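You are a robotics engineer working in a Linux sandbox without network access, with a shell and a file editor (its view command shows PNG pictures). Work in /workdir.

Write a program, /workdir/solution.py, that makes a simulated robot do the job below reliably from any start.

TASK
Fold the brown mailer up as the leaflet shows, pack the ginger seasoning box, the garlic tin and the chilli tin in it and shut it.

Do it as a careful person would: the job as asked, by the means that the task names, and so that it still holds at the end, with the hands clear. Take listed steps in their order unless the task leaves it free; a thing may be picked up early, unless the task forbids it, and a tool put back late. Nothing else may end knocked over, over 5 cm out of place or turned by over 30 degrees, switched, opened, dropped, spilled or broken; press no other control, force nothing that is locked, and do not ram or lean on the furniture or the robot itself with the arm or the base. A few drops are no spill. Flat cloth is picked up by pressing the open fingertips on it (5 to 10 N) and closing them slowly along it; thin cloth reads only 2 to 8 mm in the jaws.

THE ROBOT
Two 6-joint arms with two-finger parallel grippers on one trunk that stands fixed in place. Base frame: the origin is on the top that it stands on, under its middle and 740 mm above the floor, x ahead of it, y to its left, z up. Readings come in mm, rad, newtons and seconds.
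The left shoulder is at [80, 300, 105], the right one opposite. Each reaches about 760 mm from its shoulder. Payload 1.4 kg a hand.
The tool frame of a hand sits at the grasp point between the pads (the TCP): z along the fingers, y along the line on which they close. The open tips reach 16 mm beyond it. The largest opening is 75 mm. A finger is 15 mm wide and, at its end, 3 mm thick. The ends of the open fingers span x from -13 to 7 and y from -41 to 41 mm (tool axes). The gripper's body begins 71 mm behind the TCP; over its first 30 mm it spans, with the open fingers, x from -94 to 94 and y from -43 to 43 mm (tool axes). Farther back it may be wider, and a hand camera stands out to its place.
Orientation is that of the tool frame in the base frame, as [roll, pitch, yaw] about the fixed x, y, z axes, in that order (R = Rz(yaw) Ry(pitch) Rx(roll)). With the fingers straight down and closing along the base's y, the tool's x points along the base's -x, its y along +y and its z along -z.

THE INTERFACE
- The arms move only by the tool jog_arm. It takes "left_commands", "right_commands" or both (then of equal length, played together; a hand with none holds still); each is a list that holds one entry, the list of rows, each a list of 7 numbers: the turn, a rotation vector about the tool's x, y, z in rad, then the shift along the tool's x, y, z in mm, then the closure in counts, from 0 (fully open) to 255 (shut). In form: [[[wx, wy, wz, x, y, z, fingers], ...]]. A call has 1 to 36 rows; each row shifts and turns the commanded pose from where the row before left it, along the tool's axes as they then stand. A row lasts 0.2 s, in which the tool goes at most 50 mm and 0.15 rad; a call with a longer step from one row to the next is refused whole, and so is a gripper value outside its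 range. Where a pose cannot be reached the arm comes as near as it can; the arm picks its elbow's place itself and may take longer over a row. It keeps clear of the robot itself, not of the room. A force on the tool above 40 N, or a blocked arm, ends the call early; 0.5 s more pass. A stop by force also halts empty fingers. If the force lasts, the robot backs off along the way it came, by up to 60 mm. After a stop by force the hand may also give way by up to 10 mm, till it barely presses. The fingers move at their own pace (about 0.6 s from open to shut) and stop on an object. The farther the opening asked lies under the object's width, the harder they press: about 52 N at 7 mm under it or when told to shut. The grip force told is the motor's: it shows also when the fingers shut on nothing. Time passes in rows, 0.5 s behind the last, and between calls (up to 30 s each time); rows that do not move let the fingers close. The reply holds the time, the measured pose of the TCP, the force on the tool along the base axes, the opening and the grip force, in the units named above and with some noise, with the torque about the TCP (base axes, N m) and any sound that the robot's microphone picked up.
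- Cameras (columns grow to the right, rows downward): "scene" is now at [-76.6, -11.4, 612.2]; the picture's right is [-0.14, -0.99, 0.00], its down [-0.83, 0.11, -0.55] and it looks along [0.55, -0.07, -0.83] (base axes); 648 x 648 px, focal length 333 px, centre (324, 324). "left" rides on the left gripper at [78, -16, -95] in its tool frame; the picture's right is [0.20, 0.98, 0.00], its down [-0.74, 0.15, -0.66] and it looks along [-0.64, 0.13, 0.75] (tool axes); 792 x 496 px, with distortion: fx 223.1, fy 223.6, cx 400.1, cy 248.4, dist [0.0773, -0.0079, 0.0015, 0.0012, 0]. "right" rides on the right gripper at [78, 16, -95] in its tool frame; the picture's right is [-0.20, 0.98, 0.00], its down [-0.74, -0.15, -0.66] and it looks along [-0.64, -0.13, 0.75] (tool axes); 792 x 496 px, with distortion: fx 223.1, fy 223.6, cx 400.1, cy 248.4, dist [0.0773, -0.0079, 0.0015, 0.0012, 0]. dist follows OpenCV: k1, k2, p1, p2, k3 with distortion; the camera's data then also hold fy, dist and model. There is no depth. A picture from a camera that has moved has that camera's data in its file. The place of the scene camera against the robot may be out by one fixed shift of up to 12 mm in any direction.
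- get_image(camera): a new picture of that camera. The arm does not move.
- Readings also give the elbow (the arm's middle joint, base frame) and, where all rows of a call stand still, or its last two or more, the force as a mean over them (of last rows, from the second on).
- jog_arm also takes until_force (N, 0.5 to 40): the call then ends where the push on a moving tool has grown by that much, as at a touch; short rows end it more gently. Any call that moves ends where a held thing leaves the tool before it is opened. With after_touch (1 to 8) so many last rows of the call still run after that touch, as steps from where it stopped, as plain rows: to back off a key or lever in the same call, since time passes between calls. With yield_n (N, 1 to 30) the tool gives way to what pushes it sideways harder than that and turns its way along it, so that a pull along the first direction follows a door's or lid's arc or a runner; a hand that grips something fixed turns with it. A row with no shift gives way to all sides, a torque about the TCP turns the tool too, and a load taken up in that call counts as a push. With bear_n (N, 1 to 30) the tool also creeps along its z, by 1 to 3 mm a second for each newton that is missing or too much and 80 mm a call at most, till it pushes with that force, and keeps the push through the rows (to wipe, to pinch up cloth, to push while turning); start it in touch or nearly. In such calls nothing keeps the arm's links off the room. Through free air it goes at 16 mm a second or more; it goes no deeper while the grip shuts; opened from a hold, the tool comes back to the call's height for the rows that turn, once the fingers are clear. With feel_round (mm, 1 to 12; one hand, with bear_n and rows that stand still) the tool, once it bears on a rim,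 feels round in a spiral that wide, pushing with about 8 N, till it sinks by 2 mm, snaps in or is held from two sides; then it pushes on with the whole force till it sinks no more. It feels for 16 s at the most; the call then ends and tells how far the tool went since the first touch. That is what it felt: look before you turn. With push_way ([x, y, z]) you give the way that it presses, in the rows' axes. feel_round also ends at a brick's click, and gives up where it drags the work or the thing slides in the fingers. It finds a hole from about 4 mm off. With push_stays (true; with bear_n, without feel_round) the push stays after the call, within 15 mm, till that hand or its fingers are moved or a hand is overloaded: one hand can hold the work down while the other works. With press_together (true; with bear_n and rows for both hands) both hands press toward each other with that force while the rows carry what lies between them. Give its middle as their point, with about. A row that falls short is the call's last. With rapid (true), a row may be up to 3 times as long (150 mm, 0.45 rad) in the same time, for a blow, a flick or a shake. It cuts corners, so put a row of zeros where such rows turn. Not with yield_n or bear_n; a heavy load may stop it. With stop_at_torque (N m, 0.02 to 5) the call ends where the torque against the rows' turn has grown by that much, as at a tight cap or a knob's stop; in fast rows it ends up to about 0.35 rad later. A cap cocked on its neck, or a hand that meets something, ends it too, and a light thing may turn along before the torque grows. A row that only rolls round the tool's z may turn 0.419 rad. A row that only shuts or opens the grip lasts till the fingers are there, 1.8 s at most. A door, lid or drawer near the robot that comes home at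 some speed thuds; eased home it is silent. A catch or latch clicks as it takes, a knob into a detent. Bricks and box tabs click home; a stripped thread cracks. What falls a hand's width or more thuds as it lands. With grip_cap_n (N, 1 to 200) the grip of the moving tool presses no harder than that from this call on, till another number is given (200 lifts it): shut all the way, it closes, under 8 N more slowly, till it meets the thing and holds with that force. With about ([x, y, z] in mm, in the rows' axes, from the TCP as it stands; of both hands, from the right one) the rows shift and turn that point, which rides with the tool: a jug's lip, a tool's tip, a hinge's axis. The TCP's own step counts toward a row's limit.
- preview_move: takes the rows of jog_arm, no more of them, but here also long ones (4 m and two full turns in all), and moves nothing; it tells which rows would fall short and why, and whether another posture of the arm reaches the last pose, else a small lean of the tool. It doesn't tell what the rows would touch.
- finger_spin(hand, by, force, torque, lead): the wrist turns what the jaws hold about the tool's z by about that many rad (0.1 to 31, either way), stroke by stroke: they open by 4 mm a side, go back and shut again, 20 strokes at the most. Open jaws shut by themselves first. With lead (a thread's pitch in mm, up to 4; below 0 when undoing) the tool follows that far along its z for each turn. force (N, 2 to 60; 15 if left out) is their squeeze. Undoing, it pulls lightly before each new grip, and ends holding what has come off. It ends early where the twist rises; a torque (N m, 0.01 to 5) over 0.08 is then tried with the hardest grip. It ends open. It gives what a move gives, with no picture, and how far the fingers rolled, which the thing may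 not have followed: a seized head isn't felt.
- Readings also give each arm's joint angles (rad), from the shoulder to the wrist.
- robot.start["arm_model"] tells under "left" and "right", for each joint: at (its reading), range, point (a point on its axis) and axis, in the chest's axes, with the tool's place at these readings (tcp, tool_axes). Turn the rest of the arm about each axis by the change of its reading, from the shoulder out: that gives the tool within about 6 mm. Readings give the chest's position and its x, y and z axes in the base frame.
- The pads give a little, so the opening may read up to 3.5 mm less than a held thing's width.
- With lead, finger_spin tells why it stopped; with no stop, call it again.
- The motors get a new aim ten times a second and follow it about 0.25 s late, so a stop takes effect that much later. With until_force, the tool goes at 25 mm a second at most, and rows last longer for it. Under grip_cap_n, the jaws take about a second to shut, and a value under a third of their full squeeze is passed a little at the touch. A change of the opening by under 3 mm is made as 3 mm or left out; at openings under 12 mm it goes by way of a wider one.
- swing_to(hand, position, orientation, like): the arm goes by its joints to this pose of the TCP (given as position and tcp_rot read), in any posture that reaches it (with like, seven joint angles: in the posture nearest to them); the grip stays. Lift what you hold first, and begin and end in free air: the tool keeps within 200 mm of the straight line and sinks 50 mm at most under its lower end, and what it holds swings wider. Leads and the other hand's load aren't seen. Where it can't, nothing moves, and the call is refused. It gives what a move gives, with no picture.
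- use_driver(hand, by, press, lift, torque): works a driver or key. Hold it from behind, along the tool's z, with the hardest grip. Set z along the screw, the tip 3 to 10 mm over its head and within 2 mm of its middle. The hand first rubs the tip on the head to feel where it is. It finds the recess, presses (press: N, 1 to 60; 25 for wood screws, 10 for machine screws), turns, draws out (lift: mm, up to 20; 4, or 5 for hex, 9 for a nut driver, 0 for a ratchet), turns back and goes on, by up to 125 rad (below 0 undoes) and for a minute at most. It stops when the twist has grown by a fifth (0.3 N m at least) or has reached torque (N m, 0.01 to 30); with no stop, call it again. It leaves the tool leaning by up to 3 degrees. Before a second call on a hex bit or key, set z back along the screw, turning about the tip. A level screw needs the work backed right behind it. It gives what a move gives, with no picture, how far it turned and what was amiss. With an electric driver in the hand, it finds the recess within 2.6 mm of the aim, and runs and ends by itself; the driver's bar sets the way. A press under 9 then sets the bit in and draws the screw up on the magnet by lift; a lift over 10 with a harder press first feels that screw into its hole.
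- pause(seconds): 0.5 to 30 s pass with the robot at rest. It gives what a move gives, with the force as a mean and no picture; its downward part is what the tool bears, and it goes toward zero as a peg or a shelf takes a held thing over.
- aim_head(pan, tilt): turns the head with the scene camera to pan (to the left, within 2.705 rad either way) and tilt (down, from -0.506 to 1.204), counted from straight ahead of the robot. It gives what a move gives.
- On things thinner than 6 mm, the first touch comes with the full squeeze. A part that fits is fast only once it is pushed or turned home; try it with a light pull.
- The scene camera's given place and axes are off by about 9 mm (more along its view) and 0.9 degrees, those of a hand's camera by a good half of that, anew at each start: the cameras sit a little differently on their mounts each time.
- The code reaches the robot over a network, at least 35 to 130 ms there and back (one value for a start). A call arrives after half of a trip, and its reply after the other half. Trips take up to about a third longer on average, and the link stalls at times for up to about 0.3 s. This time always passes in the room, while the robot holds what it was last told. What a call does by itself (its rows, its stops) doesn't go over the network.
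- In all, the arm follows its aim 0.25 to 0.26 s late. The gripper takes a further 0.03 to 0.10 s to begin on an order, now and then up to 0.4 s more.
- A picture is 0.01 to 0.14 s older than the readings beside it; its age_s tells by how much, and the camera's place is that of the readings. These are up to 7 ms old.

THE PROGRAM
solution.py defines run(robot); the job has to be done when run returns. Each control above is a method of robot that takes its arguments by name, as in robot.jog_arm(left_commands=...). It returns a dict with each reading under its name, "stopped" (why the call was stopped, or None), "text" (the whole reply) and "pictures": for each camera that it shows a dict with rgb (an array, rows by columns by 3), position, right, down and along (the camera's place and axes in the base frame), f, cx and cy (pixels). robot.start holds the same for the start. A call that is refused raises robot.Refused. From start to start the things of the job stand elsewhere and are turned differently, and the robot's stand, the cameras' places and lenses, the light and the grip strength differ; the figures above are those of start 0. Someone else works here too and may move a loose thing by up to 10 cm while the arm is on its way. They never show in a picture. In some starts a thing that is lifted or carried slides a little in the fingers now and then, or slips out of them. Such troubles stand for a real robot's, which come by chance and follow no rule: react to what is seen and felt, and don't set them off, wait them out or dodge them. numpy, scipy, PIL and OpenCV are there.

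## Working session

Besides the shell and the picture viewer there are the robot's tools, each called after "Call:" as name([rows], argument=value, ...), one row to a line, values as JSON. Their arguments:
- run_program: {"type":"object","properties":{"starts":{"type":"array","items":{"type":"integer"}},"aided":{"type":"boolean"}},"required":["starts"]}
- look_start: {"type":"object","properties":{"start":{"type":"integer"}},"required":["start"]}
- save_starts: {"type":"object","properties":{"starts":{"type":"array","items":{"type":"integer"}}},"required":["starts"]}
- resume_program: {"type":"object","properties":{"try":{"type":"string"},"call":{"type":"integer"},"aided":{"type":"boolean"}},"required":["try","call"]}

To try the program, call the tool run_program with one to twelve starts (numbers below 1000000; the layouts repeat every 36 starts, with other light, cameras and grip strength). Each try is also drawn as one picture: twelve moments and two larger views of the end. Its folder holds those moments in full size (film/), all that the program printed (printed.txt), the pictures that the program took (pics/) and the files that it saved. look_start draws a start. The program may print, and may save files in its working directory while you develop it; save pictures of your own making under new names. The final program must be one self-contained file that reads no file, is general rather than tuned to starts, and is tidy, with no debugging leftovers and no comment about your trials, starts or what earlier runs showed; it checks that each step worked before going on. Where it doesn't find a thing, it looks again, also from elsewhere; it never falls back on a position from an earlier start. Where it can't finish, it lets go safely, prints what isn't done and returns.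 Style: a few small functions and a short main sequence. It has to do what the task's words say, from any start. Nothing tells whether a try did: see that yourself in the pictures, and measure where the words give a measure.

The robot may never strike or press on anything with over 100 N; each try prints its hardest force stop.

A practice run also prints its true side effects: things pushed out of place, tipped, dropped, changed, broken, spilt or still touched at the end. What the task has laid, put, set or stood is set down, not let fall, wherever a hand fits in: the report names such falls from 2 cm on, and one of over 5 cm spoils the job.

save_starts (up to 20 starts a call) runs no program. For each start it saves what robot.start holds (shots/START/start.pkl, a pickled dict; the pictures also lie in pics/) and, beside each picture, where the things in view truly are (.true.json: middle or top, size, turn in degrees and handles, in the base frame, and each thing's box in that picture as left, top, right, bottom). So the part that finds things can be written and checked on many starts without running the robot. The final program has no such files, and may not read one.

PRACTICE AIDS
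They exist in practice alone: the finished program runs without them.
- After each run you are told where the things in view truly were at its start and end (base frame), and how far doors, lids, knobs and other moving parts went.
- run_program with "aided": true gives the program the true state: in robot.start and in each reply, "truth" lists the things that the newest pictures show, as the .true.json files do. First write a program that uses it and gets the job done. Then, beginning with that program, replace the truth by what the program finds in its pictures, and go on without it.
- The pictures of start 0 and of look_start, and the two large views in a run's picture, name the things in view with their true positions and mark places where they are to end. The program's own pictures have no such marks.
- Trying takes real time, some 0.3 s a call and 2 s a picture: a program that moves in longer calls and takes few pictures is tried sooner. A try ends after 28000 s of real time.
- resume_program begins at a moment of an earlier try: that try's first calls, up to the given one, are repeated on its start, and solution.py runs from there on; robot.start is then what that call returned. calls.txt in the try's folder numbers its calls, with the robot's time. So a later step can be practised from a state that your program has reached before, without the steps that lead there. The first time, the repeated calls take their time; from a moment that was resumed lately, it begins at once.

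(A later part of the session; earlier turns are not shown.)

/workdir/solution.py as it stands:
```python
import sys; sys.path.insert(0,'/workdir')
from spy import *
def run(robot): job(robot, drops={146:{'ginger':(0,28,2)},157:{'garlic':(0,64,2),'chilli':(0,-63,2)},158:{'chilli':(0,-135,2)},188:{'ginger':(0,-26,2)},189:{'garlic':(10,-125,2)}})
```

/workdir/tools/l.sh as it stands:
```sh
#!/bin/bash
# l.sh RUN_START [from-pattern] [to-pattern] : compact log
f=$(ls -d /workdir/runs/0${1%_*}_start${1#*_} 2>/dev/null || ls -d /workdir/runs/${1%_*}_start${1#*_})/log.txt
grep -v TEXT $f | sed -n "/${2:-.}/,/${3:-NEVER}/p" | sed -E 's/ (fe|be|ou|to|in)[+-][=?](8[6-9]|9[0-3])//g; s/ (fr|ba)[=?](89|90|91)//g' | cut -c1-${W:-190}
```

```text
truly, at the end (base frame, mm): brown mailer left wall top middle [256.0, 123.0, 65.0], turned to 88.4 degrees (shut 90.0, open 0.0); brown mailer right wall top middle [262.0, -67.0, 65.0], turned to 90.1 degrees (shut 90.0, open 0.0); brown mailer left outer wall middle [256.0, 126.0, 33.0], turned to 89.6 degrees (shut 90.0, open 0.0); brown mailer left inner wall middle [256.0, 119.0, 34.0], turned to 90.9 degrees (shut 90.0, open 0.0); brown mailer left lid wing middle [257.0, 114.0, 39.0], turned to 93.1 degrees (shut 90.0, open 0.0); brown mailer right outer wall middle [262.0, -71.0, 33.0], turned to 89.6 degrees (shut 90.0, open 0.0); brown mailer right inner wall middle [261.0, -63.0, 34.0], turned to 89.2 degrees (shut 90.0, open 0.0); brown mailer right lid wing middle [262.0, -58.0, 39.0], turned to 91.9 degrees (shut 90.0, open 0.0); brown mailer lid middle [259.0, 28.0, 62.0], turned to 91.2 degrees (shut 90.0, open 0.0); brown mailer tuck flap middle [205.0, 26.0, 32.0], turned to 88.4 degrees (shut 90.0, open 0.0); brown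 mailer front wall middle [202.0, 26.0, 33.0], turned to 89.2 degrees (shut 90.0, open 0.0); brown mailer back wall middle [314.0, 30.0, 33.0], turned to 91.2 degrees (shut 90.0, open 0.0); white prep board middle [208.0, 587.0, 4.0], turned 100.0 degrees; mailer leaflet middle [-188.0, 208.0, 133.0], turned 95.0 degrees
truly, parts that move: brown mailer right front ear turns from 90 (shut) to 0 (open) degrees: -0 at the start, -0 to 153.1 on the way, 89.5 at the end; brown mailer right wall top turns from 90 (shut) to 0 (open) degrees: 0 at the start, -0.1 to 99.5 on the way, 90.1 at the end; brown mailer right outer wall turns from 90 (shut) to 0 (open) degrees: -0 at the start, -0 to 90.4 on the way, 89.6 at the end; brown mailer right inner wall turns from 90 (shut) to 0 (open) degrees: 0 at the start, -0.1 to 107.6 on the way, 89.2 at the end; brown mailer front wall turns from 90 (shut) to 0 (open) degrees: 0 at the start, 0 to 123.5 on the way, 89.2 at the end; brown mailer right back ear turns from 90 (shut) to 0 (open) degrees: 0 at the start, -13.1 to 142.3 on the way, 89.5 at the end; brown mailer back wall turns from 90 (shut) to 0 (open) degrees: -0 at the start, -0.2 to 148.3 on the way, 91.2 at the end; brown mailer left front ear turns from 90 (shut) to 0 (open) degrees: -0 at the start, -0 to 153.5 on the way, 89.5 at the end
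#455 Trouble at pack ginger - provoked
DONE 1060

start 157: the program ran to its end; ended at 981 s after 631 calls; force stops 0; side effects: none; picture: runs/058_start157/film.png
truly, at the start (base frame, mm): brown mailer middle [261.0, 204.0, 2.0], turned 97.0 degrees; ginger seasoning box middle [308.0, 583.0, 17.0], turned 112.0 degrees; brown mailer inside top [257.0, 203.0, 3.0], turned 97.0 degrees; garlic tin middle [225.0, 549.0, 17.0], turned 112.0 degrees; chilli tin middle [142.0, 516.0, 17.0], turned 112.0 degrees; brown mailer right front ear middle [332.0, 334.0, 2.0], turned to -0.0 degrees (shut 90.0, open 0.0); brown mailer front wall middle [348.0, 215.0, 2.0], turned to 0.0 degrees (shut 90.0, open 0.0); brown mailer right outer wall middle [245.0, 333.0, 2.0], turned to -0.0 degrees (shut 90.0, open 0.0); brown mailer right wall top middle [241.0, 368.0, 2.0], turned to 0.0 degrees (shut 90.0, open 0.0); brown mailer right inner wall middle [237.0, 402.0, 2.0], turned to 0.0 degrees (shut 90.0, open 0.0); brown mailer left front ear middle [361.0, 95.0, 2.0], turned to -0.0 degrees (shut 90.0, open 0.0); brown mailer right back ear middle [160.0, 313.0, 2.0], turned to 0.0 degrees (shut 90.0, open 0.0); brown mailer back wall middle [173.0, 193.0, 2.0], turned to -0.0 degrees (shut 90.0, open 0.0); brown mailer left outer wall middle [277.0, 75.0, 2.0], turned to -0.0 degrees (shut 90.0, open 0.0); brown mailer left wall top middle [281.0, 40.0, 2.0], turned to 0.0 degrees (shut 90.0, open 0.0); brown mailer left back ear middle [189.0, 74.0, 2.0], turned to 0.0 degrees (shut 90.0, open 0.0)
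truly, at the end (base frame, mm): brown mailer left wall top middle [265.0, 123.0, 65.0], turned to 88.9 degrees (shut 90.0, open 0.0); brown mailer right wall top middle [267.0, -67.0, 65.0], turned to 90.0 degrees (shut 90.0, open 0.0); brown mailer left outer wall middle [265.0, 127.0, 33.0], turned to 89.6 degrees (shut 90.0, open 0.0); brown mailer right outer wall middle [267.0, -70.0, 33.0], turned to 89.6 degrees (shut 90.0, open 0.0); brown mailer left inner wall middle [265.0, 120.0, 34.0], turned to 90.5 degrees (shut 90.0, open 0.0); brown mailer left lid wing middle [266.0, 114.0, 39.0], turned to 92.8 degrees (shut 90.0, open 0.0); brown mailer right inner wall middle [267.0, -63.0, 34.0], turned to 89.3 degrees (shut 90.0, open 0.0); brown mailer right lid wing middle [268.0, -58.0, 39.0], turned to 92.2 degrees (shut 90.0, open 0.0); brown mailer lid middle [267.0, 28.0, 62.0], turned to 91.2 degrees (shut 90.0, open 0.0); white prep board middle [226.0, 550.0, 4.0], turned 112.0 degrees; brown mailer front wall middle [209.0, 28.0, 33.0], turned to 89.2 degrees (shut 90.0, open 0.0); brown mailer tuck flap middle [212.0, 28.0, 32.0], turned to 88.4 degrees (shut 90.0, open 0.0); brown mailer back wall middle [322.0, 29.0, 33.0], turned to 91.2 degrees (shut 90.0, open 0.0); mailer leaflet middle [-167.0, 273.0, 133.0], turned 80.0 degrees
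truly, parts that move: brown mailer right front ear turns from 90 (shut) to 0 (open) degrees: -0 at the start, -0 to 153.2 on the way, 89.5 at the end; brown mailer front wall turns from 90 (shut) to 0 (open) degrees: 0 at the start, 0 to 124.4 on the way, 89.2 at the end; brown mailer right outer wall turns from 90 (shut) to 0 (open) degrees: -0 at the start, -0 to 90.4 on the way, 89.6 at the end; brown mailer right wall top turns from 90 (shut) to 0 (open) degrees: 0 at the start, -0.1 to 99.3 on the way, 90 at the end; brown mailer right inner wall turns from 90 (shut) to 0 (open) degrees: 0 at the start, -0.1 to 107.6 on the way, 89.3 at the end; brown mailer left front ear turns from 90 (shut) to 0 (open) degrees: -0 at the start, -0 to 151.9 on the way, 89.5 at the end; brown mailer right back ear turns from 90 (shut) to 0 (open) degrees: 0 at the start, -16.4 to 141.4 on the way, 90 at the end; brown mailer back wall turns from 90 (shut) to 0 (open) degrees: -0 at the start, -0.5 to 150.2 on the way, 91.2 at the end
#392 Trouble at pack garlic - provoked
#457 Trouble at pack chilli - provoked
DONE 981

start 158: the program ran to its end; ended at 1281 s after 836 calls; force stops 0; side effects: none; picture: runs/058_start158/film.png
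truly, at the start (base frame, mm): brown mailer middle [259.0, -182.0, 2.0], turned 58.0 degrees; ginger seasoning box middle [112.0, 122.0, 17.0], turned -87.0 degrees; brown mailer inside top [256.0, -180.0, 3.0], turned 58.0 degrees; garlic tin middle [202.0, 127.0, 17.0], turned -87.0 degrees; chilli tin middle [292.0, 132.0, 17.0], turned -87.0 degrees; brown mailer front wall middle [333.0, -229.0, 2.0], turned to 0.0 degrees (shut 90.0, open 0.0); brown mailer left front ear middle [268.0, -330.0, 2.0], turned to -0.0 degrees (shut 90.0, open 0.0); brown mailer right front ear middle [397.0, -127.0, 2.0], turned to -0.0 degrees (shut 90.0, open 0.0); brown mailer left outer wall middle [190.0, -292.0, 2.0], turned to -0.0 degrees (shut 90.0, open 0.0); brown mailer left wall top middle [171.0, -321.0, 2.0], turned to 0.0 degrees (shut 90.0, open 0.0); brown mailer right outer wall middle [329.0, -72.0, 2.0], turned to -0.0 degrees (shut 90.0, open 0.0); brown mailer left inner wall middle [153.0, -350.0, 2.0], turned to 0.0 degrees (shut 90.0, open 0.0); brown mailer right wall top middle [347.0, -43.0, 2.0], turned to 0.0 degrees (shut 90.0, open 0.0); white prep board middle [202.0, 127.0, 4.0], turned -87.0 degrees; brown mailer back wall middle [185.0, -135.0, 2.0], turned to -0.0 degrees (shut 90.0, open 0.0); brown mailer left back ear middle [122.0, -237.0, 2.0], turned to 0.0 degrees (shut 90.0, open 0.0)
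truly, at the end (base frame, mm): brown mailer right wall top middle [272.0, -147.0, 65.0], turned to 88.8 degrees (shut 90.0, open 0.0); brown mailer right outer wall middle [272.0, -150.0, 33.0], turned to 89.6 degrees (shut 90.0, open 0.0); brown mailer right lid wing middle [273.0, -138.0, 39.0], turned to 92.9 degrees (shut 90.0, open 0.0); brown mailer right inner wall middle [272.0, -143.0, 34.0], turned to 90.5 degrees (shut 90.0, open 0.0); brown mailer lid middle [274.0, -52.0, 62.0], turned to 91.5 degrees (shut 90.0, open 0.0); brown mailer front wall middle [217.0, -51.0, 33.0], turned to 89.5 degrees (shut 90.0, open 0.0); brown mailer tuck flap middle [220.0, -51.0, 32.0], turned to 88.1 degrees (shut 90.0, open 0.0); brown mailer back wall middle [330.0, -53.0, 33.0], turned to 90.9 degrees (shut 90.0, open 0.0); brown mailer left wall top middle [276.0, 44.0, 65.0], turned to 87.8 degrees (shut 90.0, open 0.0); brown mailer left lid wing middle [277.0, 34.0, 39.0], turned to 93.4 degrees (shut 90.0, open 0.0); brown mailer left inner wall middle [276.0, 40.0, 34.0], turned to 91.5 degrees (shut 90.0, open 0.0); brown mailer left outer wall middle [276.0, 47.0, 33.0], turned to 89.6 degrees (shut 90.0, open 0.0); white prep board middle [209.0, 141.0, 4.0], turned -86.0 degrees
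truly, parts that move: brown mailer front wall turns from 90 (shut) to 0 (open) degrees: 0 at the start, 0 to 106.6 on the way, 89.5 at the end; brown mailer left front ear turns from 90 (shut) to 0 (open) degrees: -0 at the start, -0 to 149.2 on the way, 89.5 at the end; brown mailer right front ear turns from 90 (shut) to 0 (open) degrees: -0 at the start, -0 to 150.6 on the way, 89.5 at the end; brown mailer left outer wall turns from 90 (shut) to 0 (open) degrees: -0 at the start, -0 to 90.4 on the way, 89.6 at the end; brown mailer left wall top turns from 90 (shut) to 0 (open) degrees: 0 at the start, -0.1 to 92.5 on the way, 87.8 at the end; brown mailer right outer wall turns from 90 (shut) to 0 (open) degrees: -0 at the start, -0 to 90.4 on the way, 89.6 at the end; brown mailer left inner wall turns from 90 (shut) to 0 (open) degrees: 0 at the start, -0.1 to 111.3 on the way, 91.5 at the end; brown mailer right wall top turns from 90 (shut) to 0 (open) degrees: 0 at the start, -0.2 to 99.6 on the way, 88.8 at the end
#472 Trouble at pack chilli - provoked
#594 Trouble at pack chilli - the chilli does not get to its place in the box
#713 Trouble at shut - the lid does not stay shut
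#748 Trouble at shut - the lid does not stay shut
#784 Trouble at shut - the lid does not stay shut
DONE 1281

start 188: the program ran to its end; ended at 1031 s after 668 calls; force stops 2, the hardest at 40 N; side effects: none; picture: runs/058_start188/film.png
truly, at the start (base frame, mm): brown mailer middle [246.0, -188.0, 2.0], turned 83.0 degrees; ginger seasoning box middle [253.0, 326.0, 17.0], turned -174.0 degrees; brown mailer inside top [242.0, -187.0, 3.0], turned 83.0 degrees; garlic tin middle [263.0, 237.0, 17.0], turned -174.0 degrees; chilli tin middle [273.0, 147.0, 17.0], turned -174.0 degrees; brown mailer left front ear middle [318.0, -317.0, 2.0], turned to -0.0 degrees (shut 90.0, open 0.0); brown mailer front wall middle [333.0, -198.0, 2.0], turned to 0.0 degrees (shut 90.0, open 0.0); white prep board middle [263.0, 237.0, 4.0], turned -174.0 degrees; brown mailer left outer wall middle [231.0, -317.0, 2.0], turned to -0.0 degrees (shut 90.0, open 0.0); brown mailer left wall top middle [226.0, -352.0, 2.0], turned to 0.0 degrees (shut 90.0, open 0.0); brown mailer left inner wall middle [222.0, -386.0, 2.0], turned to 0.0 degrees (shut 90.0, open 0.0); brown mailer right front ear middle [346.0, -79.0, 2.0], turned to -0.0 degrees (shut 90.0, open 0.0); brown mailer left back ear middle [146.0, -297.0, 2.0], turned to 0.0 degrees (shut 90.0, open 0.0); brown mailer back wall middle [158.0, -178.0, 2.0], turned to -0.0 degrees (shut 90.0, open 0.0); brown mailer right outer wall middle [261.0, -59.0, 2.0], turned to -0.0 degrees (shut 90.0, open 0.0); brown mailer right wall top middle [265.0, -24.0, 2.0], turned to 0.0 degrees (shut 90.0, open 0.0)
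truly, at the end (base frame, mm): brown mailer right wall top middle [267.0, -112.0, 65.0], turned to 89.5 degrees (shut 90.0, open 0.0); brown mailer right outer wall middle [267.0, -115.0, 33.0], turned to 89.6 degrees (shut 90.0, open 0.0); brown mailer right inner wall middle [267.0, -108.0, 34.0], turned to 89.8 degrees (shut 90.0, open 0.0); brown mailer right lid wing middle [268.0, -102.0, 39.0], turned to 94.2 degrees (shut 90.0, open 0.0); brown mailer lid middle [269.0, -17.0, 62.0], turned to 91.2 degrees (shut 90.0, open 0.0); brown mailer front wall middle [211.0, -16.0, 33.0], turned to 89.2 degrees (shut 90.0, open 0.0); brown mailer tuck flap middle [214.0, -16.0, 32.0], turned to 88.4 degrees (shut 90.0, open 0.0); brown mailer back wall middle [324.0, -17.0, 33.0], turned to 91.1 degrees (shut 90.0, open 0.0); white prep board middle [275.0, 262.0, 4.0], turned -171.0 degrees; brown mailer left wall top middle [269.0, 78.0, 65.0], turned to 89.1 degrees (shut 90.0, open 0.0); brown mailer left lid wing middle [270.0, 69.0, 39.0], turned to 92.9 degrees (shut 90.0, open 0.0); brown mailer left outer wall middle [270.0, 82.0, 33.0], turned to 89.6 degrees (shut 90.0, open 0.0); brown mailer left inner wall middle [269.0, 75.0, 34.0], turned to 90.3 degrees (shut 90.0, open 0.0); mailer leaflet middle [-181.0, -123.0, 133.0], turned 86.0 degrees
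truly, parts that move: brown mailer left front ear turns from 90 (shut) to 0 (open) degrees: -0 at the start, -0 to 154.7 on the way, 89.5 at the end; brown mailer front wall turns from 90 (shut) to 0 (open) degrees: 0 at the start, 0 to 107.1 on the way, 89.2 at the end; brown mailer left outer wall turns from 90 (shut) to 0 (open) degrees: -0 at the start, -0 to 90.4 on the way, 89.6 at the end; brown mailer left wall top turns from 90 (shut) to 0 (open) degrees: 0 at the start, 0 to 98.2 on the way, 89.1 at the end; brown mailer left inner wall turns from 90 (shut) to 0 (open) degrees: 0 at the start, 0 to 109.8 on the way, 90.3 at the end; brown mailer right front ear turns from 90 (shut) to 0 (open) degrees: -0 at the start, -0 to 155.3 on the way, 89.5 at the end; brown mailer left back ear turns from 90 (shut) to 0 (open) degrees: 0 at the start, -28.5 to 143.2 on the way, 89.5 at the end; brown mailer back wall turns from 90 (shut) to 0 (open) degrees: -0 at the start, -0.3 to 148.4 on the way, 91.1 at the end
#438 Trouble at pack ginger - provoked
DONE 1031

start 189: the program ran to its end; ended at 949 s after 614 calls; force stops 1, the hardest at 40 N; side effects: none; picture: runs/058_start189/film.png
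truly, at the start (base frame, mm): brown mailer middle [256.0, 171.0, 2.0], turned 82.0 degrees; ginger seasoning box middle [244.0, 585.0, 17.0], turned 114.0 degrees; brown mailer inside top [252.0, 172.0, 3.0], turned 82.0 degrees; garlic tin middle [162.0, 548.0, 17.0], turned 114.0 degrees; chilli tin middle [80.0, 511.0, 17.0], turned 114.0 degrees; brown mailer right front ear middle [358.0, 278.0, 2.0], turned to -0.0 degrees (shut 90.0, open 0.0); brown mailer right outer wall middle [274.0, 300.0, 2.0], turned to -0.0 degrees (shut 90.0, open 0.0); brown mailer right wall top middle [278.0, 334.0, 2.0], turned to 0.0 degrees (shut 90.0, open 0.0); brown mailer right inner wall middle [283.0, 368.0, 2.0], turned to 0.0 degrees (shut 90.0, open 0.0); brown mailer front wall middle [343.0, 159.0, 2.0], turned to 0.0 degrees (shut 90.0, open 0.0); brown mailer right back ear middle [186.0, 302.0, 2.0], turned to 0.0 degrees (shut 90.0, open 0.0); brown mailer back wall middle [169.0, 183.0, 2.0], turned to -0.0 degrees (shut 90.0, open 0.0); brown mailer left front ear middle [326.0, 41.0, 2.0], turned to -0.0 degrees (shut 90.0, open 0.0); brown mailer left outer wall middle [239.0, 42.0, 2.0], turned to -0.0 degrees (shut 90.0, open 0.0); brown mailer right lid wing middle [98.0, 304.0, 2.0], turned to 0.0 degrees (shut 90.0, open 0.0); brown mailer left inner wall middle [229.0, -26.0, 2.0], turned to 0.0 degrees (shut 90.0, open 0.0)
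truly, at the end (base frame, mm): brown mailer left wall top middle [265.0, 126.0, 65.0], turned to 88.6 degrees (shut 90.0, open 0.0); brown mailer right wall top middle [266.0, -65.0, 65.0], turned to 89.2 degrees (shut 90.0, open 0.0); brown mailer left outer wall middle [265.0, 129.0, 33.0], turned to 89.6 degrees (shut 90.0, open 0.0); brown mailer left inner wall middle [265.0, 122.0, 34.0], turned to 90.8 degrees (shut 90.0, open 0.0); brown mailer left lid wing middle [266.0, 116.0, 39.0], turned to 93.0 degrees (shut 90.0, open 0.0); brown mailer right outer wall middle [266.0, -68.0, 33.0], turned to 89.6 degrees (shut 90.0, open 0.0); brown mailer right inner wall middle [266.0, -61.0, 34.0], turned to 90.2 degrees (shut 90.0, open 0.0); brown mailer right lid wing middle [267.0, -55.0, 39.0], turned to 92.8 degrees (shut 90.0, open 0.0); brown mailer lid middle [266.0, 30.0, 62.0], turned to 91.2 degrees (shut 90.0, open 0.0); brown mailer front wall middle [209.0, 30.0, 33.0], turned to 89.2 degrees (shut 90.0, open 0.0); brown mailer tuck flap middle [212.0, 30.0, 32.0], turned to 88.4 degrees (shut 90.0, open 0.0); white prep board middle [164.0, 549.0, 4.0], turned 114.0 degrees; brown mailer back wall middle [322.0, 31.0, 33.0], turned to 91.2 degrees (shut 90.0, open 0.0); mailer leaflet middle [-171.0, 250.0, 133.0], turned 86.0 degrees
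truly, parts that move: brown mailer right front ear turns from 90 (shut) to 0 (open) degrees: -0 at the start, -0 to 154.2 on the way, 89.5 at the end; brown mailer right outer wall turns from 90 (shut) to 0 (open) degrees: -0 at the start, -0 to 90.4 on the way, 89.6 at the end; brown mailer right wall top turns from 90 (shut) to 0 (open) degrees: 0 at the start, -0.2 to 99.5 on the way, 89.2 at the end; brown mailer right inner wall turns from 90 (shut) to 0 (open) degrees: 0 at the start, -0.1 to 109.6 on the way, 90.2 at the end; brown mailer front wall turns from 90 (shut) to 0 (open) degrees: 0 at the start, 0 to 117.7 on the way, 89.2 at the end; brown mailer right back ear turns from 90 (shut) to 0 (open) degrees: 0 at the start, -16.5 to 139.5 on the way, 89.5 at the end; brown mailer back wall turns from 90 (shut) to 0 (open) degrees: -0 at the start, -0.3 to 150 on the way, 91.2 at the end; brown mailer left front ear turns from 90 (shut) to 0 (open) degrees: -0 at the start, -0 to 156.2 on the way, 89.5 at the end
#411 Trouble at pack garlic - provoked
DONE 949
```

```bash
cd /workdir && cp /tmp/sol_good_057.py solution.py; for s in 177 185; do grep "RESULT \(set_aside\|pick\)\|lies_at\|MARK pack" runs/058_start$s/log.txt | sed 's/| T.*//; s/ B(.*//' | cut -c1-130 | head -9; done; echo; grep -h "STOP" runs/058_start*/log.txt | sed 's/| T.*//' | cut -c1-120; echo; W=170 tools/l.sh 58_158 'PROVOKED' 'MARK pack_garlic2' | grep "FIND find_\(goods\|packed\) chilli\|RESULT\|PRINT" | sed 's/| T\(([^)]*)\).*/\1/; s/gi(.*ch(/ch(/; s/ B([^)]*)[-0-9]*//' | head -40
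```

```text
#354 t=602 MARK pack_ginger 
#376 FIND lies_at  True gi(228,547,17)103 ga(140,526,17)103 ch(52,506,17)103
#379 t=630 RESULT pick None gi(228,547,44)103t1 ga(140,526,17)103 ch(52,506,17)103
#394 t=652 MARK pack_garlic 
#411 FIND lies_at  True gi(277,2,12)1 ga(140,526,17)103 ch(52,506,17)103
#415 t=673 RESULT pick None gi(277,2,12)1 ga(142,530,46)103t1 ch(52,506,17)103
#431 t=697 MARK pack_chilli 
#448 FIND lies_at  False gi(279,2,12)2 ga(283,-50,12)-56 ch(124,505,17)104
#460 FIND lies_at  True gi(279,2,12)2 ga(283,-50,12)-56 ch(124,505,17)104
#356 t=593 MARK pack_ginger 
#376 FIND lies_at  True gi(227,582,17)109 ga(142,552,17)109 ch(58,522,17)109
#380 t=618 RESULT pick None gi(228,582,44)109 ga(142,552,17)109 ch(58,522,17)109
#394 t=636 MARK pack_garlic 
#410 FIND lies_at  True gi(295,-9,12)3 ga(142,552,17)109 ch(58,522,17)109
#414 t=655 RESULT pick None gi(295,-9,12)3 ga(144,556,45)109 ch(58,522,17)109
#429 t=679 MARK pack_chilli 
#444 FIND lies_at  True gi(295,-9,12)3 ga(296,-61,12)-52 ch(58,522,17)109
#448 t=696 RESULT pick None gi(295,-9,12)3 ga(296,-61,12)-52 ch(54,523,43)109

#64 lever L(328,104,-2) e(-10,-4,10) F(-2,0,2) g62 STOP stopped in row 1 (left hand): the force on the tool passed i 
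#78 lever L(319,109,-2) e(-11,-4,9) F(-2,1,4) g70 STOP stopped in row 1 (left hand): the force on the tool passed i 
#92 lever L(309,115,-2) e(-11,-2,9) F(-2,2,3) g65 STOP stopped in row 1 (left hand): the force on the tool passed i 
#130 lever L(277,131,-2) e(-19,3,8) F(-2,1,2) g25 STOP stopped in row 1 (left hand): the force on the tool passed i 
#480 slide R(292,-27,22) e(0,1,10) F(-2,-2,0) g0 STOP stopped in row 11 (right hand): the force on the tool change 
#415 slide R(291,-58,20) e(-2,-1,7) F(-3,-1,2) g0 STOP stopped in row 11 (right hand): the force on the tool change 
#479 slide L(284,63,21) e(-1,1,8) F(-2,2,1) g0 STOP stopped in row 12 (left hand): the force on the tool changed 
#510 slide R(292,-55,20) e(-1,0,8) F(0,-1,0) g0 STOP stopped in row 11 (right hand): the force on the tool change 
#532 slide L(259,120,14) e(-2,0,0) F(0,1,5) g0 STOP stopped in row 11 (left hand): the force on the tool changed 
#82 lever L(288,237,-2) e(-20,5,7) F(-2,0,5) g27 STOP stopped in row 1 (left hand): the force on the tool passed i 
#90 lever L(303,122,0) e(-9,10,10) F(1,-2,7) g61 STOP stopped in row 1 (left hand): the force on the tool passed i 
#106 lever L(278,126,1) e(-30,13,11) F(2,-3,6) g2 STOP stopped in row 1 (left hand): the force on the tool passed i 
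#112 lever R(329,-243,0) e(-13,-7,9) F(0,2,5) g67 STOP stopped in row 1 (right hand): the force on the tool passed  
#126 lever R(332,-244,0) e(-11,-7,9) F(0,1,6) g68 STOP stopped in row 1 (right hand): the force on the tool passed  
#461 slide L(279,-5,19) e(-1,0,6) F(0,0,4) g0 STOP stopped in row 11 (left hand): the force on the tool changed 
#95 lever L(332,115,0) e(-11,10,11) F(1,-2,8) g47 STOP stopped in row 1 (left hand): the force on the tool passed i 
#432 slide L(264,130,20) e(0,0,7) F(-2,2,-1) g0 STOP stopped in row 12 (left hand): the force on the tool changed 
#86 lever L(266,76,0) e(-14,-1,10) F(1,1,7) g46 STOP stopped in row 1 (left hand): the force on the tool passed i 

#472 t=731 PRINT Trouble at pack chilli - provoked (286,-37,2)
#481 FIND find_packed chilli None ch(278,93,9)-170
#485 FIND find_goods chilli ('(270,107,8)', 90) ch(278,93,9)-170
#499 t=760 RESULT slide None ch(274,101,9)178 (286,-37,2)
#501 FIND find_packed chilli None ch(274,101,9)178
#505 FIND find_goods chilli ('(266,115,8)', 90) ch(274,101,9)178
#519 t=782 RESULT slide None ch(268,108,9)172 (286,-37,2)
#521 FIND find_packed chilli None ch(268,108,9)172
#525 FIND find_goods chilli ('(261,120,8)', 90) ch(268,108,9)172
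#541 t=805 RESULT slide None ch(262,123,9)-179 (286,-37,2)
#543 FIND find_packed chilli None ch(262,123,9)-179
#547 FIND find_goods chilli None ch(262,123,9)-179
#548 FIND find_goods chilli ('(258,121,8)', 180) ch(262,123,9)-179
#562 t=826 RESULT slide None ch(258,145,9)-180 (286,-37,2)
#564 FIND find_packed chilli None ch(258,145,9)-180
#568 FIND find_goods chilli None ch(258,145,9)-180
#569 FIND find_goods chilli ('(254,144,8)', 180) ch(258,145,9)-180
#573 FIND find_goods chilli ('(256,147,0)', 180) ch(258,145,9)-180
#578 FIND find_goods chilli ('(257,148,0)', 135) ch(258,145,9)-180
#581 t=841 RESULT pick None ch(260,144,37)-180t1 (286,-37,2)
#590 t=855 RESULT put None ch(285,8,12)129 (287,-37,2)
#594 t=857 PRINT Trouble at pack chilli - the chilli does not get to its place in the box (287,-37,2)
#603 FIND find_packed chilli ('(287,10,0)', 180) ch(285,8,12)129
```

```bash
cd /workdir; ls; wc -l solution.py src/*.py; cmp solution.py /tmp/sol_good_057.py && echo same; W=170 tools/l.sh 58_158 'MARK shut' 'MARK tidy' | grep "looks_shut\|LOOK\|PRINT" | head -30
```

```text
__pycache__
cal
core.py
dev.py
lib.py
lib0.py
out
pics
runs
shots
sim
sol_good_057.txt
solution.py
spy.py
src
start0
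tools
  1948 solution.py
    66 src/a_geometry.py
   147 src/b_arm.py
   191 src/c_box.py
   328 src/d_view.py
   291 src/e_rig.py
   731 src/f_skills.py
   247 src/g_main.py
     2 src/z_dev.py
  3951 total
same
#664 t=973 LOOK s25 0.78 d(2,1,0)  | T(264,31,2)181 tu?62 wi+=93 wi-=94
#669 t=978 LOOK s25 0.87 d(2,0,-1) fr:89/89 tu:56/62 | T(264,31,2)181 tu=62 wi+=93 wi-=94
#676 t=988 LOOK s25 0.87 d(2,1,0)  | T(264,31,2)181 tu=62 wi+=93 wi-=94
#688 t=1008 LOOK s25 0.88 d(1,0,0) li:45/43 | T(264,32,2)181 li=43 tu=62 wi+=93 wi-=94
#710 FIND looks_shut  False gi(269,29,12)2 ga(264,-21,12)-168 ch(262,78,12)130 B(315,261,4)-86
#713 t=1053 LOOK s25 0.86 d(-1,1,0) li:86/90 tu:90/90 | T(264,32,2)181 li=90 tu=90 wi+=93 wi-=94
#713 t=1053 PRINT Trouble at shut - the lid does not stay shut | T(264,32,2)181 li=90 tu=90 wi+=93 wi-=94
#719 t=1060 LOOK s25 0.89 d(1,1,-1) fr:89/89 | T(264,32,2)181 li=90 tu=90 wi+=93 wi-=94
#725 t=1069 LOOK s25 0.88 d(1,1,0)  | T(264,32,2)181 li=90 tu=90 wi+=93 wi-=94
#745 FIND looks_shut  False gi(269,29,12)2 ga(264,-21,12)-168 ch(262,78,12)130 B(315,261,4)-86
#748 t=1117 LOOK s25 0.87 d(1,1,0) li:84/91 tu:117/88 | T(263,33,2)181 li=91 tu=88 wi+=93 wi-=94
#748 t=1117 PRINT Trouble at shut - the lid does not stay shut | T(263,33,2)181 li=91 tu=88 wi+=93 wi-=94
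#754 t=1124 LOOK s25 0.91 d(2,0,-1) fr:89/89 li:84/91 tu:117/88 | T(263,33,2)181 li=91 tu=88 wi+=93 wi-=94
#760 t=1133 LOOK s25 0.91 d(2,1,-1) li:85/91 tu:117/88 | T(263,33,2)181 li=91 tu=88 wi+=93 wi-=94
#781 FIND looks_shut  False gi(269,29,12)2 ga(264,-21,12)-168 ch(262,78,12)130 B(315,261,4)-86
#784 t=1185 LOOK s25 0.85 d(4,2,-1) li:83/92 tu:117/88 | T(263,33,2)181 li=92 tu=88 wi+=93 wi-=94
#784 t=1185 PRINT Trouble at shut - the lid does not stay shut | T(263,33,2)181 li=92 tu=88 wi+=93 wi-=94
#790 t=1192 LOOK s25 0.93 d(4,1,-2) fr:89/90 li:84/92 tu:117/88 | T(263,33,2)181 li=92 tu=88 wi+=93 wi-=94
#796 t=1200 LOOK s25 0.93 d(4,2,-2) li:85/92 tu:117/88 | T(263,33,2)181 li=92 tu=88 wi+=93 wi-=94
#817 FIND looks_shut  True gi(269,29,12)2 ga(264,-21,12)-168 ch(262,78,12)130 B(315,261,4)-86
```

```bash
cd /workdir; cat src/g_main.py
```

```text
# ---------------------------------------------------------------- the job

class Site:
    """Where the mailer is worked on, where the board lay at first, and the berths of the goods that are packed."""

    def __init__(self):
        self.x = self.y = self.least = self.overhang = self.home = None
        self.berths = {}
        self.miss = 0  # by how much along the box the left hand misses a berth

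    def at(self, y):
        """A state with the front wall toward the robot, kept far enough from the wall for the right elbow."""
        return vec(self.x, max(y, self.least), 180)


def work(rig, box, hand, skill, crease, likely, least, *others):
    """Lets a hand work on a crease until a look shows it folded far enough."""
    for _ in range(3):
        start = box[crease]
        if start >= least:
            return
        try:
            skill(rig, box, hand)
        except Failed as why:
            print(f'Trying the {crease} again:', why)
            withdraw(rig, hand)
        stand_by(rig, box, hand)
        look(rig, box, {crease: (min(start, 0) - 10, likely, likely + 25), **dict(others)}, hand)
    if box[crease] < least:
        raise Failed(f'the {crease} will not fold')


def get_ready(rig):
    """Finds the blank and learns the robot's errors on it."""
    rig.park(*HANDS)
    for aim in ((300, 0), (300, 0), (250, 200), (250, -200), (200, 0)):
        rig.aim_head(aim)
        box = rig.box = find_blank(rig.view('scene'))
        if box:
            rig.aim_head((300, 0))
            rig.wall = find_table_end(rig.view('scene')) - 4
            if calibrate(rig, box, HANDS if box.state[1] < -40 else ['left']):
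                return box
    raise Failed('the blank is not found')


def shift_board(rig, place):
    for _ in range(4):
        drag_board(rig, place)
        if np.linalg.norm(rig.board.middle - place) < 16:
            return
    raise Failed('the board will not slide')


def make_room(rig, box, site):
    """Settles on a place for folding, with the lid over the table's edge, and draws the board out of the way."""
    edge = find_table_edge(rig.view('scene'))
    seek_board(rig, seek(rig, 'garlic')[0])
    site.home = site.home or rig.board
    if rig.board.right_end < 176:
        shift_board(rig, vec(min(315, edge - 52), rig.board.middle[1] + 192 - rig.board.right_end, BOARD_TOP))
    site.x, site.y = min(278, edge - 68), np.clip(rig.board.right_end - 260, -80, -15)
    site.least = rig.wall + 430
    site.overhang = vec(max(edge - 100, 242), *site.at(site.y)[1:])
    rig.park('left')


def lay_out(rig, box, site):
    """Raises the front wall, and takes the blank by it to the place for folding."""
    hand = 'left' if box.state[1] > -40 else 'right'
    look(rig, box, {})
    for _ in range(9):
        if box['front'] > 43:
            break
        lever(rig, box, hand, 'front', sorted(((-45, 0), (45, 0)), key=lambda spot: box.at(56, spot[0], 0)[0]), (45, 35))
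        look(rig, box, {'front': (0, box['front'] + 18, 80)}, hand)
    else:
        raise Failed('the front wall will not rise')
    for _ in range(8):
        off = box.state[:3] - site.overhang
        if np.hypot(*off[:2]) > 14 or abs((off[2] + 180) % 360 - 180) > 4:
            carry(rig, box, hand, site.overhang + (-5, 0, 0))
            look(rig, box, {'front': (30, box['front'], 80)}, hand)
            continue
        box.state[2] %= 360
        rig.park(*HANDS)
        if calibrate(rig, box, HANDS, 5):
            return
        look(rig, box, {})
    raise Failed('the blank does not get to the place for folding')


def raise_back_wall(rig, box, site):
    ears = [('back ear' + sign, (-45, -28, 5)) for sign in '+-']
    work(rig, box, 'left', lambda *_: fold_back(rig, box), 'back', 90, 78, ('lid', (-20, -6, 10)), *ears)


def fold_ears(rig, box, site, hand):
    hold_front(rig, box, OTHER[hand], 78, site.at(site.y))
    work(rig, box, hand, fold_front_ear, 'front ear' + SIGN[hand], 89, 65)
    work(rig, box, hand, fold_back_ear, 'back ear' + SIGN[hand], 84, 62, ('back', (60, 77, 100)))


def roll_side(rig, box, site, hand):
    """Rolls a side wall over its ears, till its tabs click."""
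    beside, sign = rig.board.right_end, SIGN[hand]
    y = np.clip(beside - 320, -130, site.y) if hand == 'left' else np.clip(beside - 230, -40, 0)
    for _ in range(2):
        hold_front(rig, box, OTHER[hand], 89, site.at(y))
        work(rig, box, hand, raise_back, 'back', 91, 85)
        raise_side(rig, box, hand)
        roll_over(rig, box, hand)
        clicked = latch_side(rig, box, hand)
        stand_by(rig, box, hand)
        box.state = box.bent({'top' + sign: 88, 'inner' + sign: 92, 'front ear' + sign: 90, 'back ear' + sign: 90}).state
        rolled = {} if clicked else {'top' + sign: (0, 45, 100), 'inner' + sign: (0, 60, 140)}
        look(rig, box, {'outer' + sign: (0, 90, 100), **rolled}, hand)
        if clicked and box['outer' + sign] > 80:
            box.lock(*(part + sign for part in ('front ear', 'back ear', 'outer', 'top', 'inner')), 'front', 'back')
            return
    raise Failed(f'the {hand} side wall does not stay')


def locate(rig, box, site, name):
    """Where one of the goods is; or None if it has gone into the box and is hidden there."""
    found = find_packed(rig.view('scene'), box, name)
    if found or name in site.berths:
        return found
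    try:
        return seek(rig, name, rig.board.middle)
    except Failed:
        if rig.brought != name:
            raise
        print(f'The {name} slipped over the box and lies nowhere beside it, but it does not show inside.')
        return None


def pack(rig, box, site, name):
    """Gets one of the goods into a berth, clear of the lid's flaps. If it has slipped, it is slid or taken up anew."""
    taken = [berth for other, berth in site.berths.items() if other != name]
    berths = [MIDDLE] if name == 'ginger' else [end for end in ENDS if end not in taken]
    release_front(rig, box)
    fresh = False  # whether it lies as the hand has set it down
    for _ in range(5):
        found = locate(rig, box, site, name)
        if not found:
            site.berths.setdefault(name, berths[0])
            return
        u, v = place = box.flat(found[0])
        if box.holds(found[0]):
            berth = site.berths[name] = min(berths, key=lambda berth: abs(berth.v - v))
            if abs(u) < 22 and abs(v) < (57 if berth.v else 10):
                site.miss += 0.8 * v * (fresh and berth == MIDDLE)
                return
            slide_inside(rig, box, place, vec(-5, berth.v))
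            fresh = False
        elif -165 < v < 0 and abs(u) < 100:
            slide(rig, box, 'left', MIDDLE, place, (35, -182) - place)
        else:
            pick(rig, name, found, berths[0].lean)
            put(rig, box, name, berths[0], site.miss)
            site.berths[name], fresh = berths[0], True
            stand_by(rig, box, 'left')
        look(rig, box, {})
    raise Failed(f'the {name} does not get to its place in the box')


def fold_flaps(rig, box, site, hand):
    """Folds the lid's wing on a hand's side, and with the right hand the tuck flap before it."""
    if hand == 'right':
        hold_front(rig, box, 'left', 89, site.at(45))
        work(rig, box, hand, fold_tuck, 'tuck', 71, 55)
    else:
        hold_front(rig, box, 'right', 89, vec(min(site.x - 5, 267), -35, 180))
    work(rig, box, hand, fold_wing, 'wing' + SIGN[hand], 94, 84)


def shut(rig, box, site):
    """Shuts the lid with the wings and the tuck flap inside."""
    place = vec(site.x - 8, 30, 180)
    if box['lid'] < 25 and any(abs(box.state[:3] - place) > (20, 20, 8)):
        hold_front(rig, box, 'right', 89, place)
    release_front(rig, box)
    holder = hold_rim(rig, box, 'right', (0, 15))
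    look(rig, box, {})
    work(rig, box, 'left', press_lid, 'lid', 48, 30)
    tuck_in(rig, box, 'left')
    stand_by(rig, box, 'left')
    let_go(rig, 'right', holder)
    stand_by(rig, box, 'right')
    if not looks_shut([rig.view(camera) for camera in ('scene', *HANDS)], box):
        look(rig, box, {'lid': (20, 60, 85), 'tuck': (55, 90, 125)}, *HANDS)
        raise Failed('the lid does not stay shut')
    box['lid'], box['tuck'] = 91, 88


def tidy(rig, box, site):
    """Draws the board back to where it lay."""
    if np.linalg.norm(rig.board.middle - site.home.middle) > 30:
        in_the_way = box.cloud()[:, 1].max() - site.home.right_end
        if in_the_way > 0:
            push_right(rig, box, in_the_way)
        seek_board(rig, rig.board.middle)
        shift_board(rig, site.home.middle + 18 * unit(rig.board.middle - site.home.middle))


STEPS = [(make_room,), (lay_out,), (raise_back_wall,), (fold_ears, 'right'), (fold_ears, 'left'),
         (roll_side, 'left'), (roll_side, 'right'), *((pack, name) for name in (*GOODS, 'garlic')),
         (fold_flaps, 'right'), (fold_flaps, 'left'), (shut,), (tidy,)]


def free_hands(rig):
    """Sets down what is carried, lets go with both hands and takes them out of the way."""
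    put_back(rig)
    rig.holder = None
    for hand in HANDS:
        withdraw(rig, hand)
    rig.park(*HANDS)


def attempt(rig, site, step, *what):
    """Runs a step. After a mishap it frees the hands, looks again and begins the step anew."""
    box = rig.box
    for again in range(4):
        try:
            if again:
                free_hands(rig)
                look(rig, box, {'front': (box['front'] - 35, box['front'], box['front'] + 15)})
            return step(rig, box, site, *what)
        except (Failed, rig.robot.Refused) as why:
            print('Trouble at', step.__name__, *what, '-', why)
    raise Failed(' '.join((step.__name__, *what, 'and what comes after it')))


def run(robot):
    rig, site = Rig(robot), Site()
    try:
        get_ready(rig)
        for step in STEPS:
            attempt(rig, site, *step)
        print('The mailer is folded, packed and shut.')
    except (Failed, robot.Refused) as why:
        print('Not done:', why)
        with suppress(Failed, robot.Refused):
            free_hands(rig)
```

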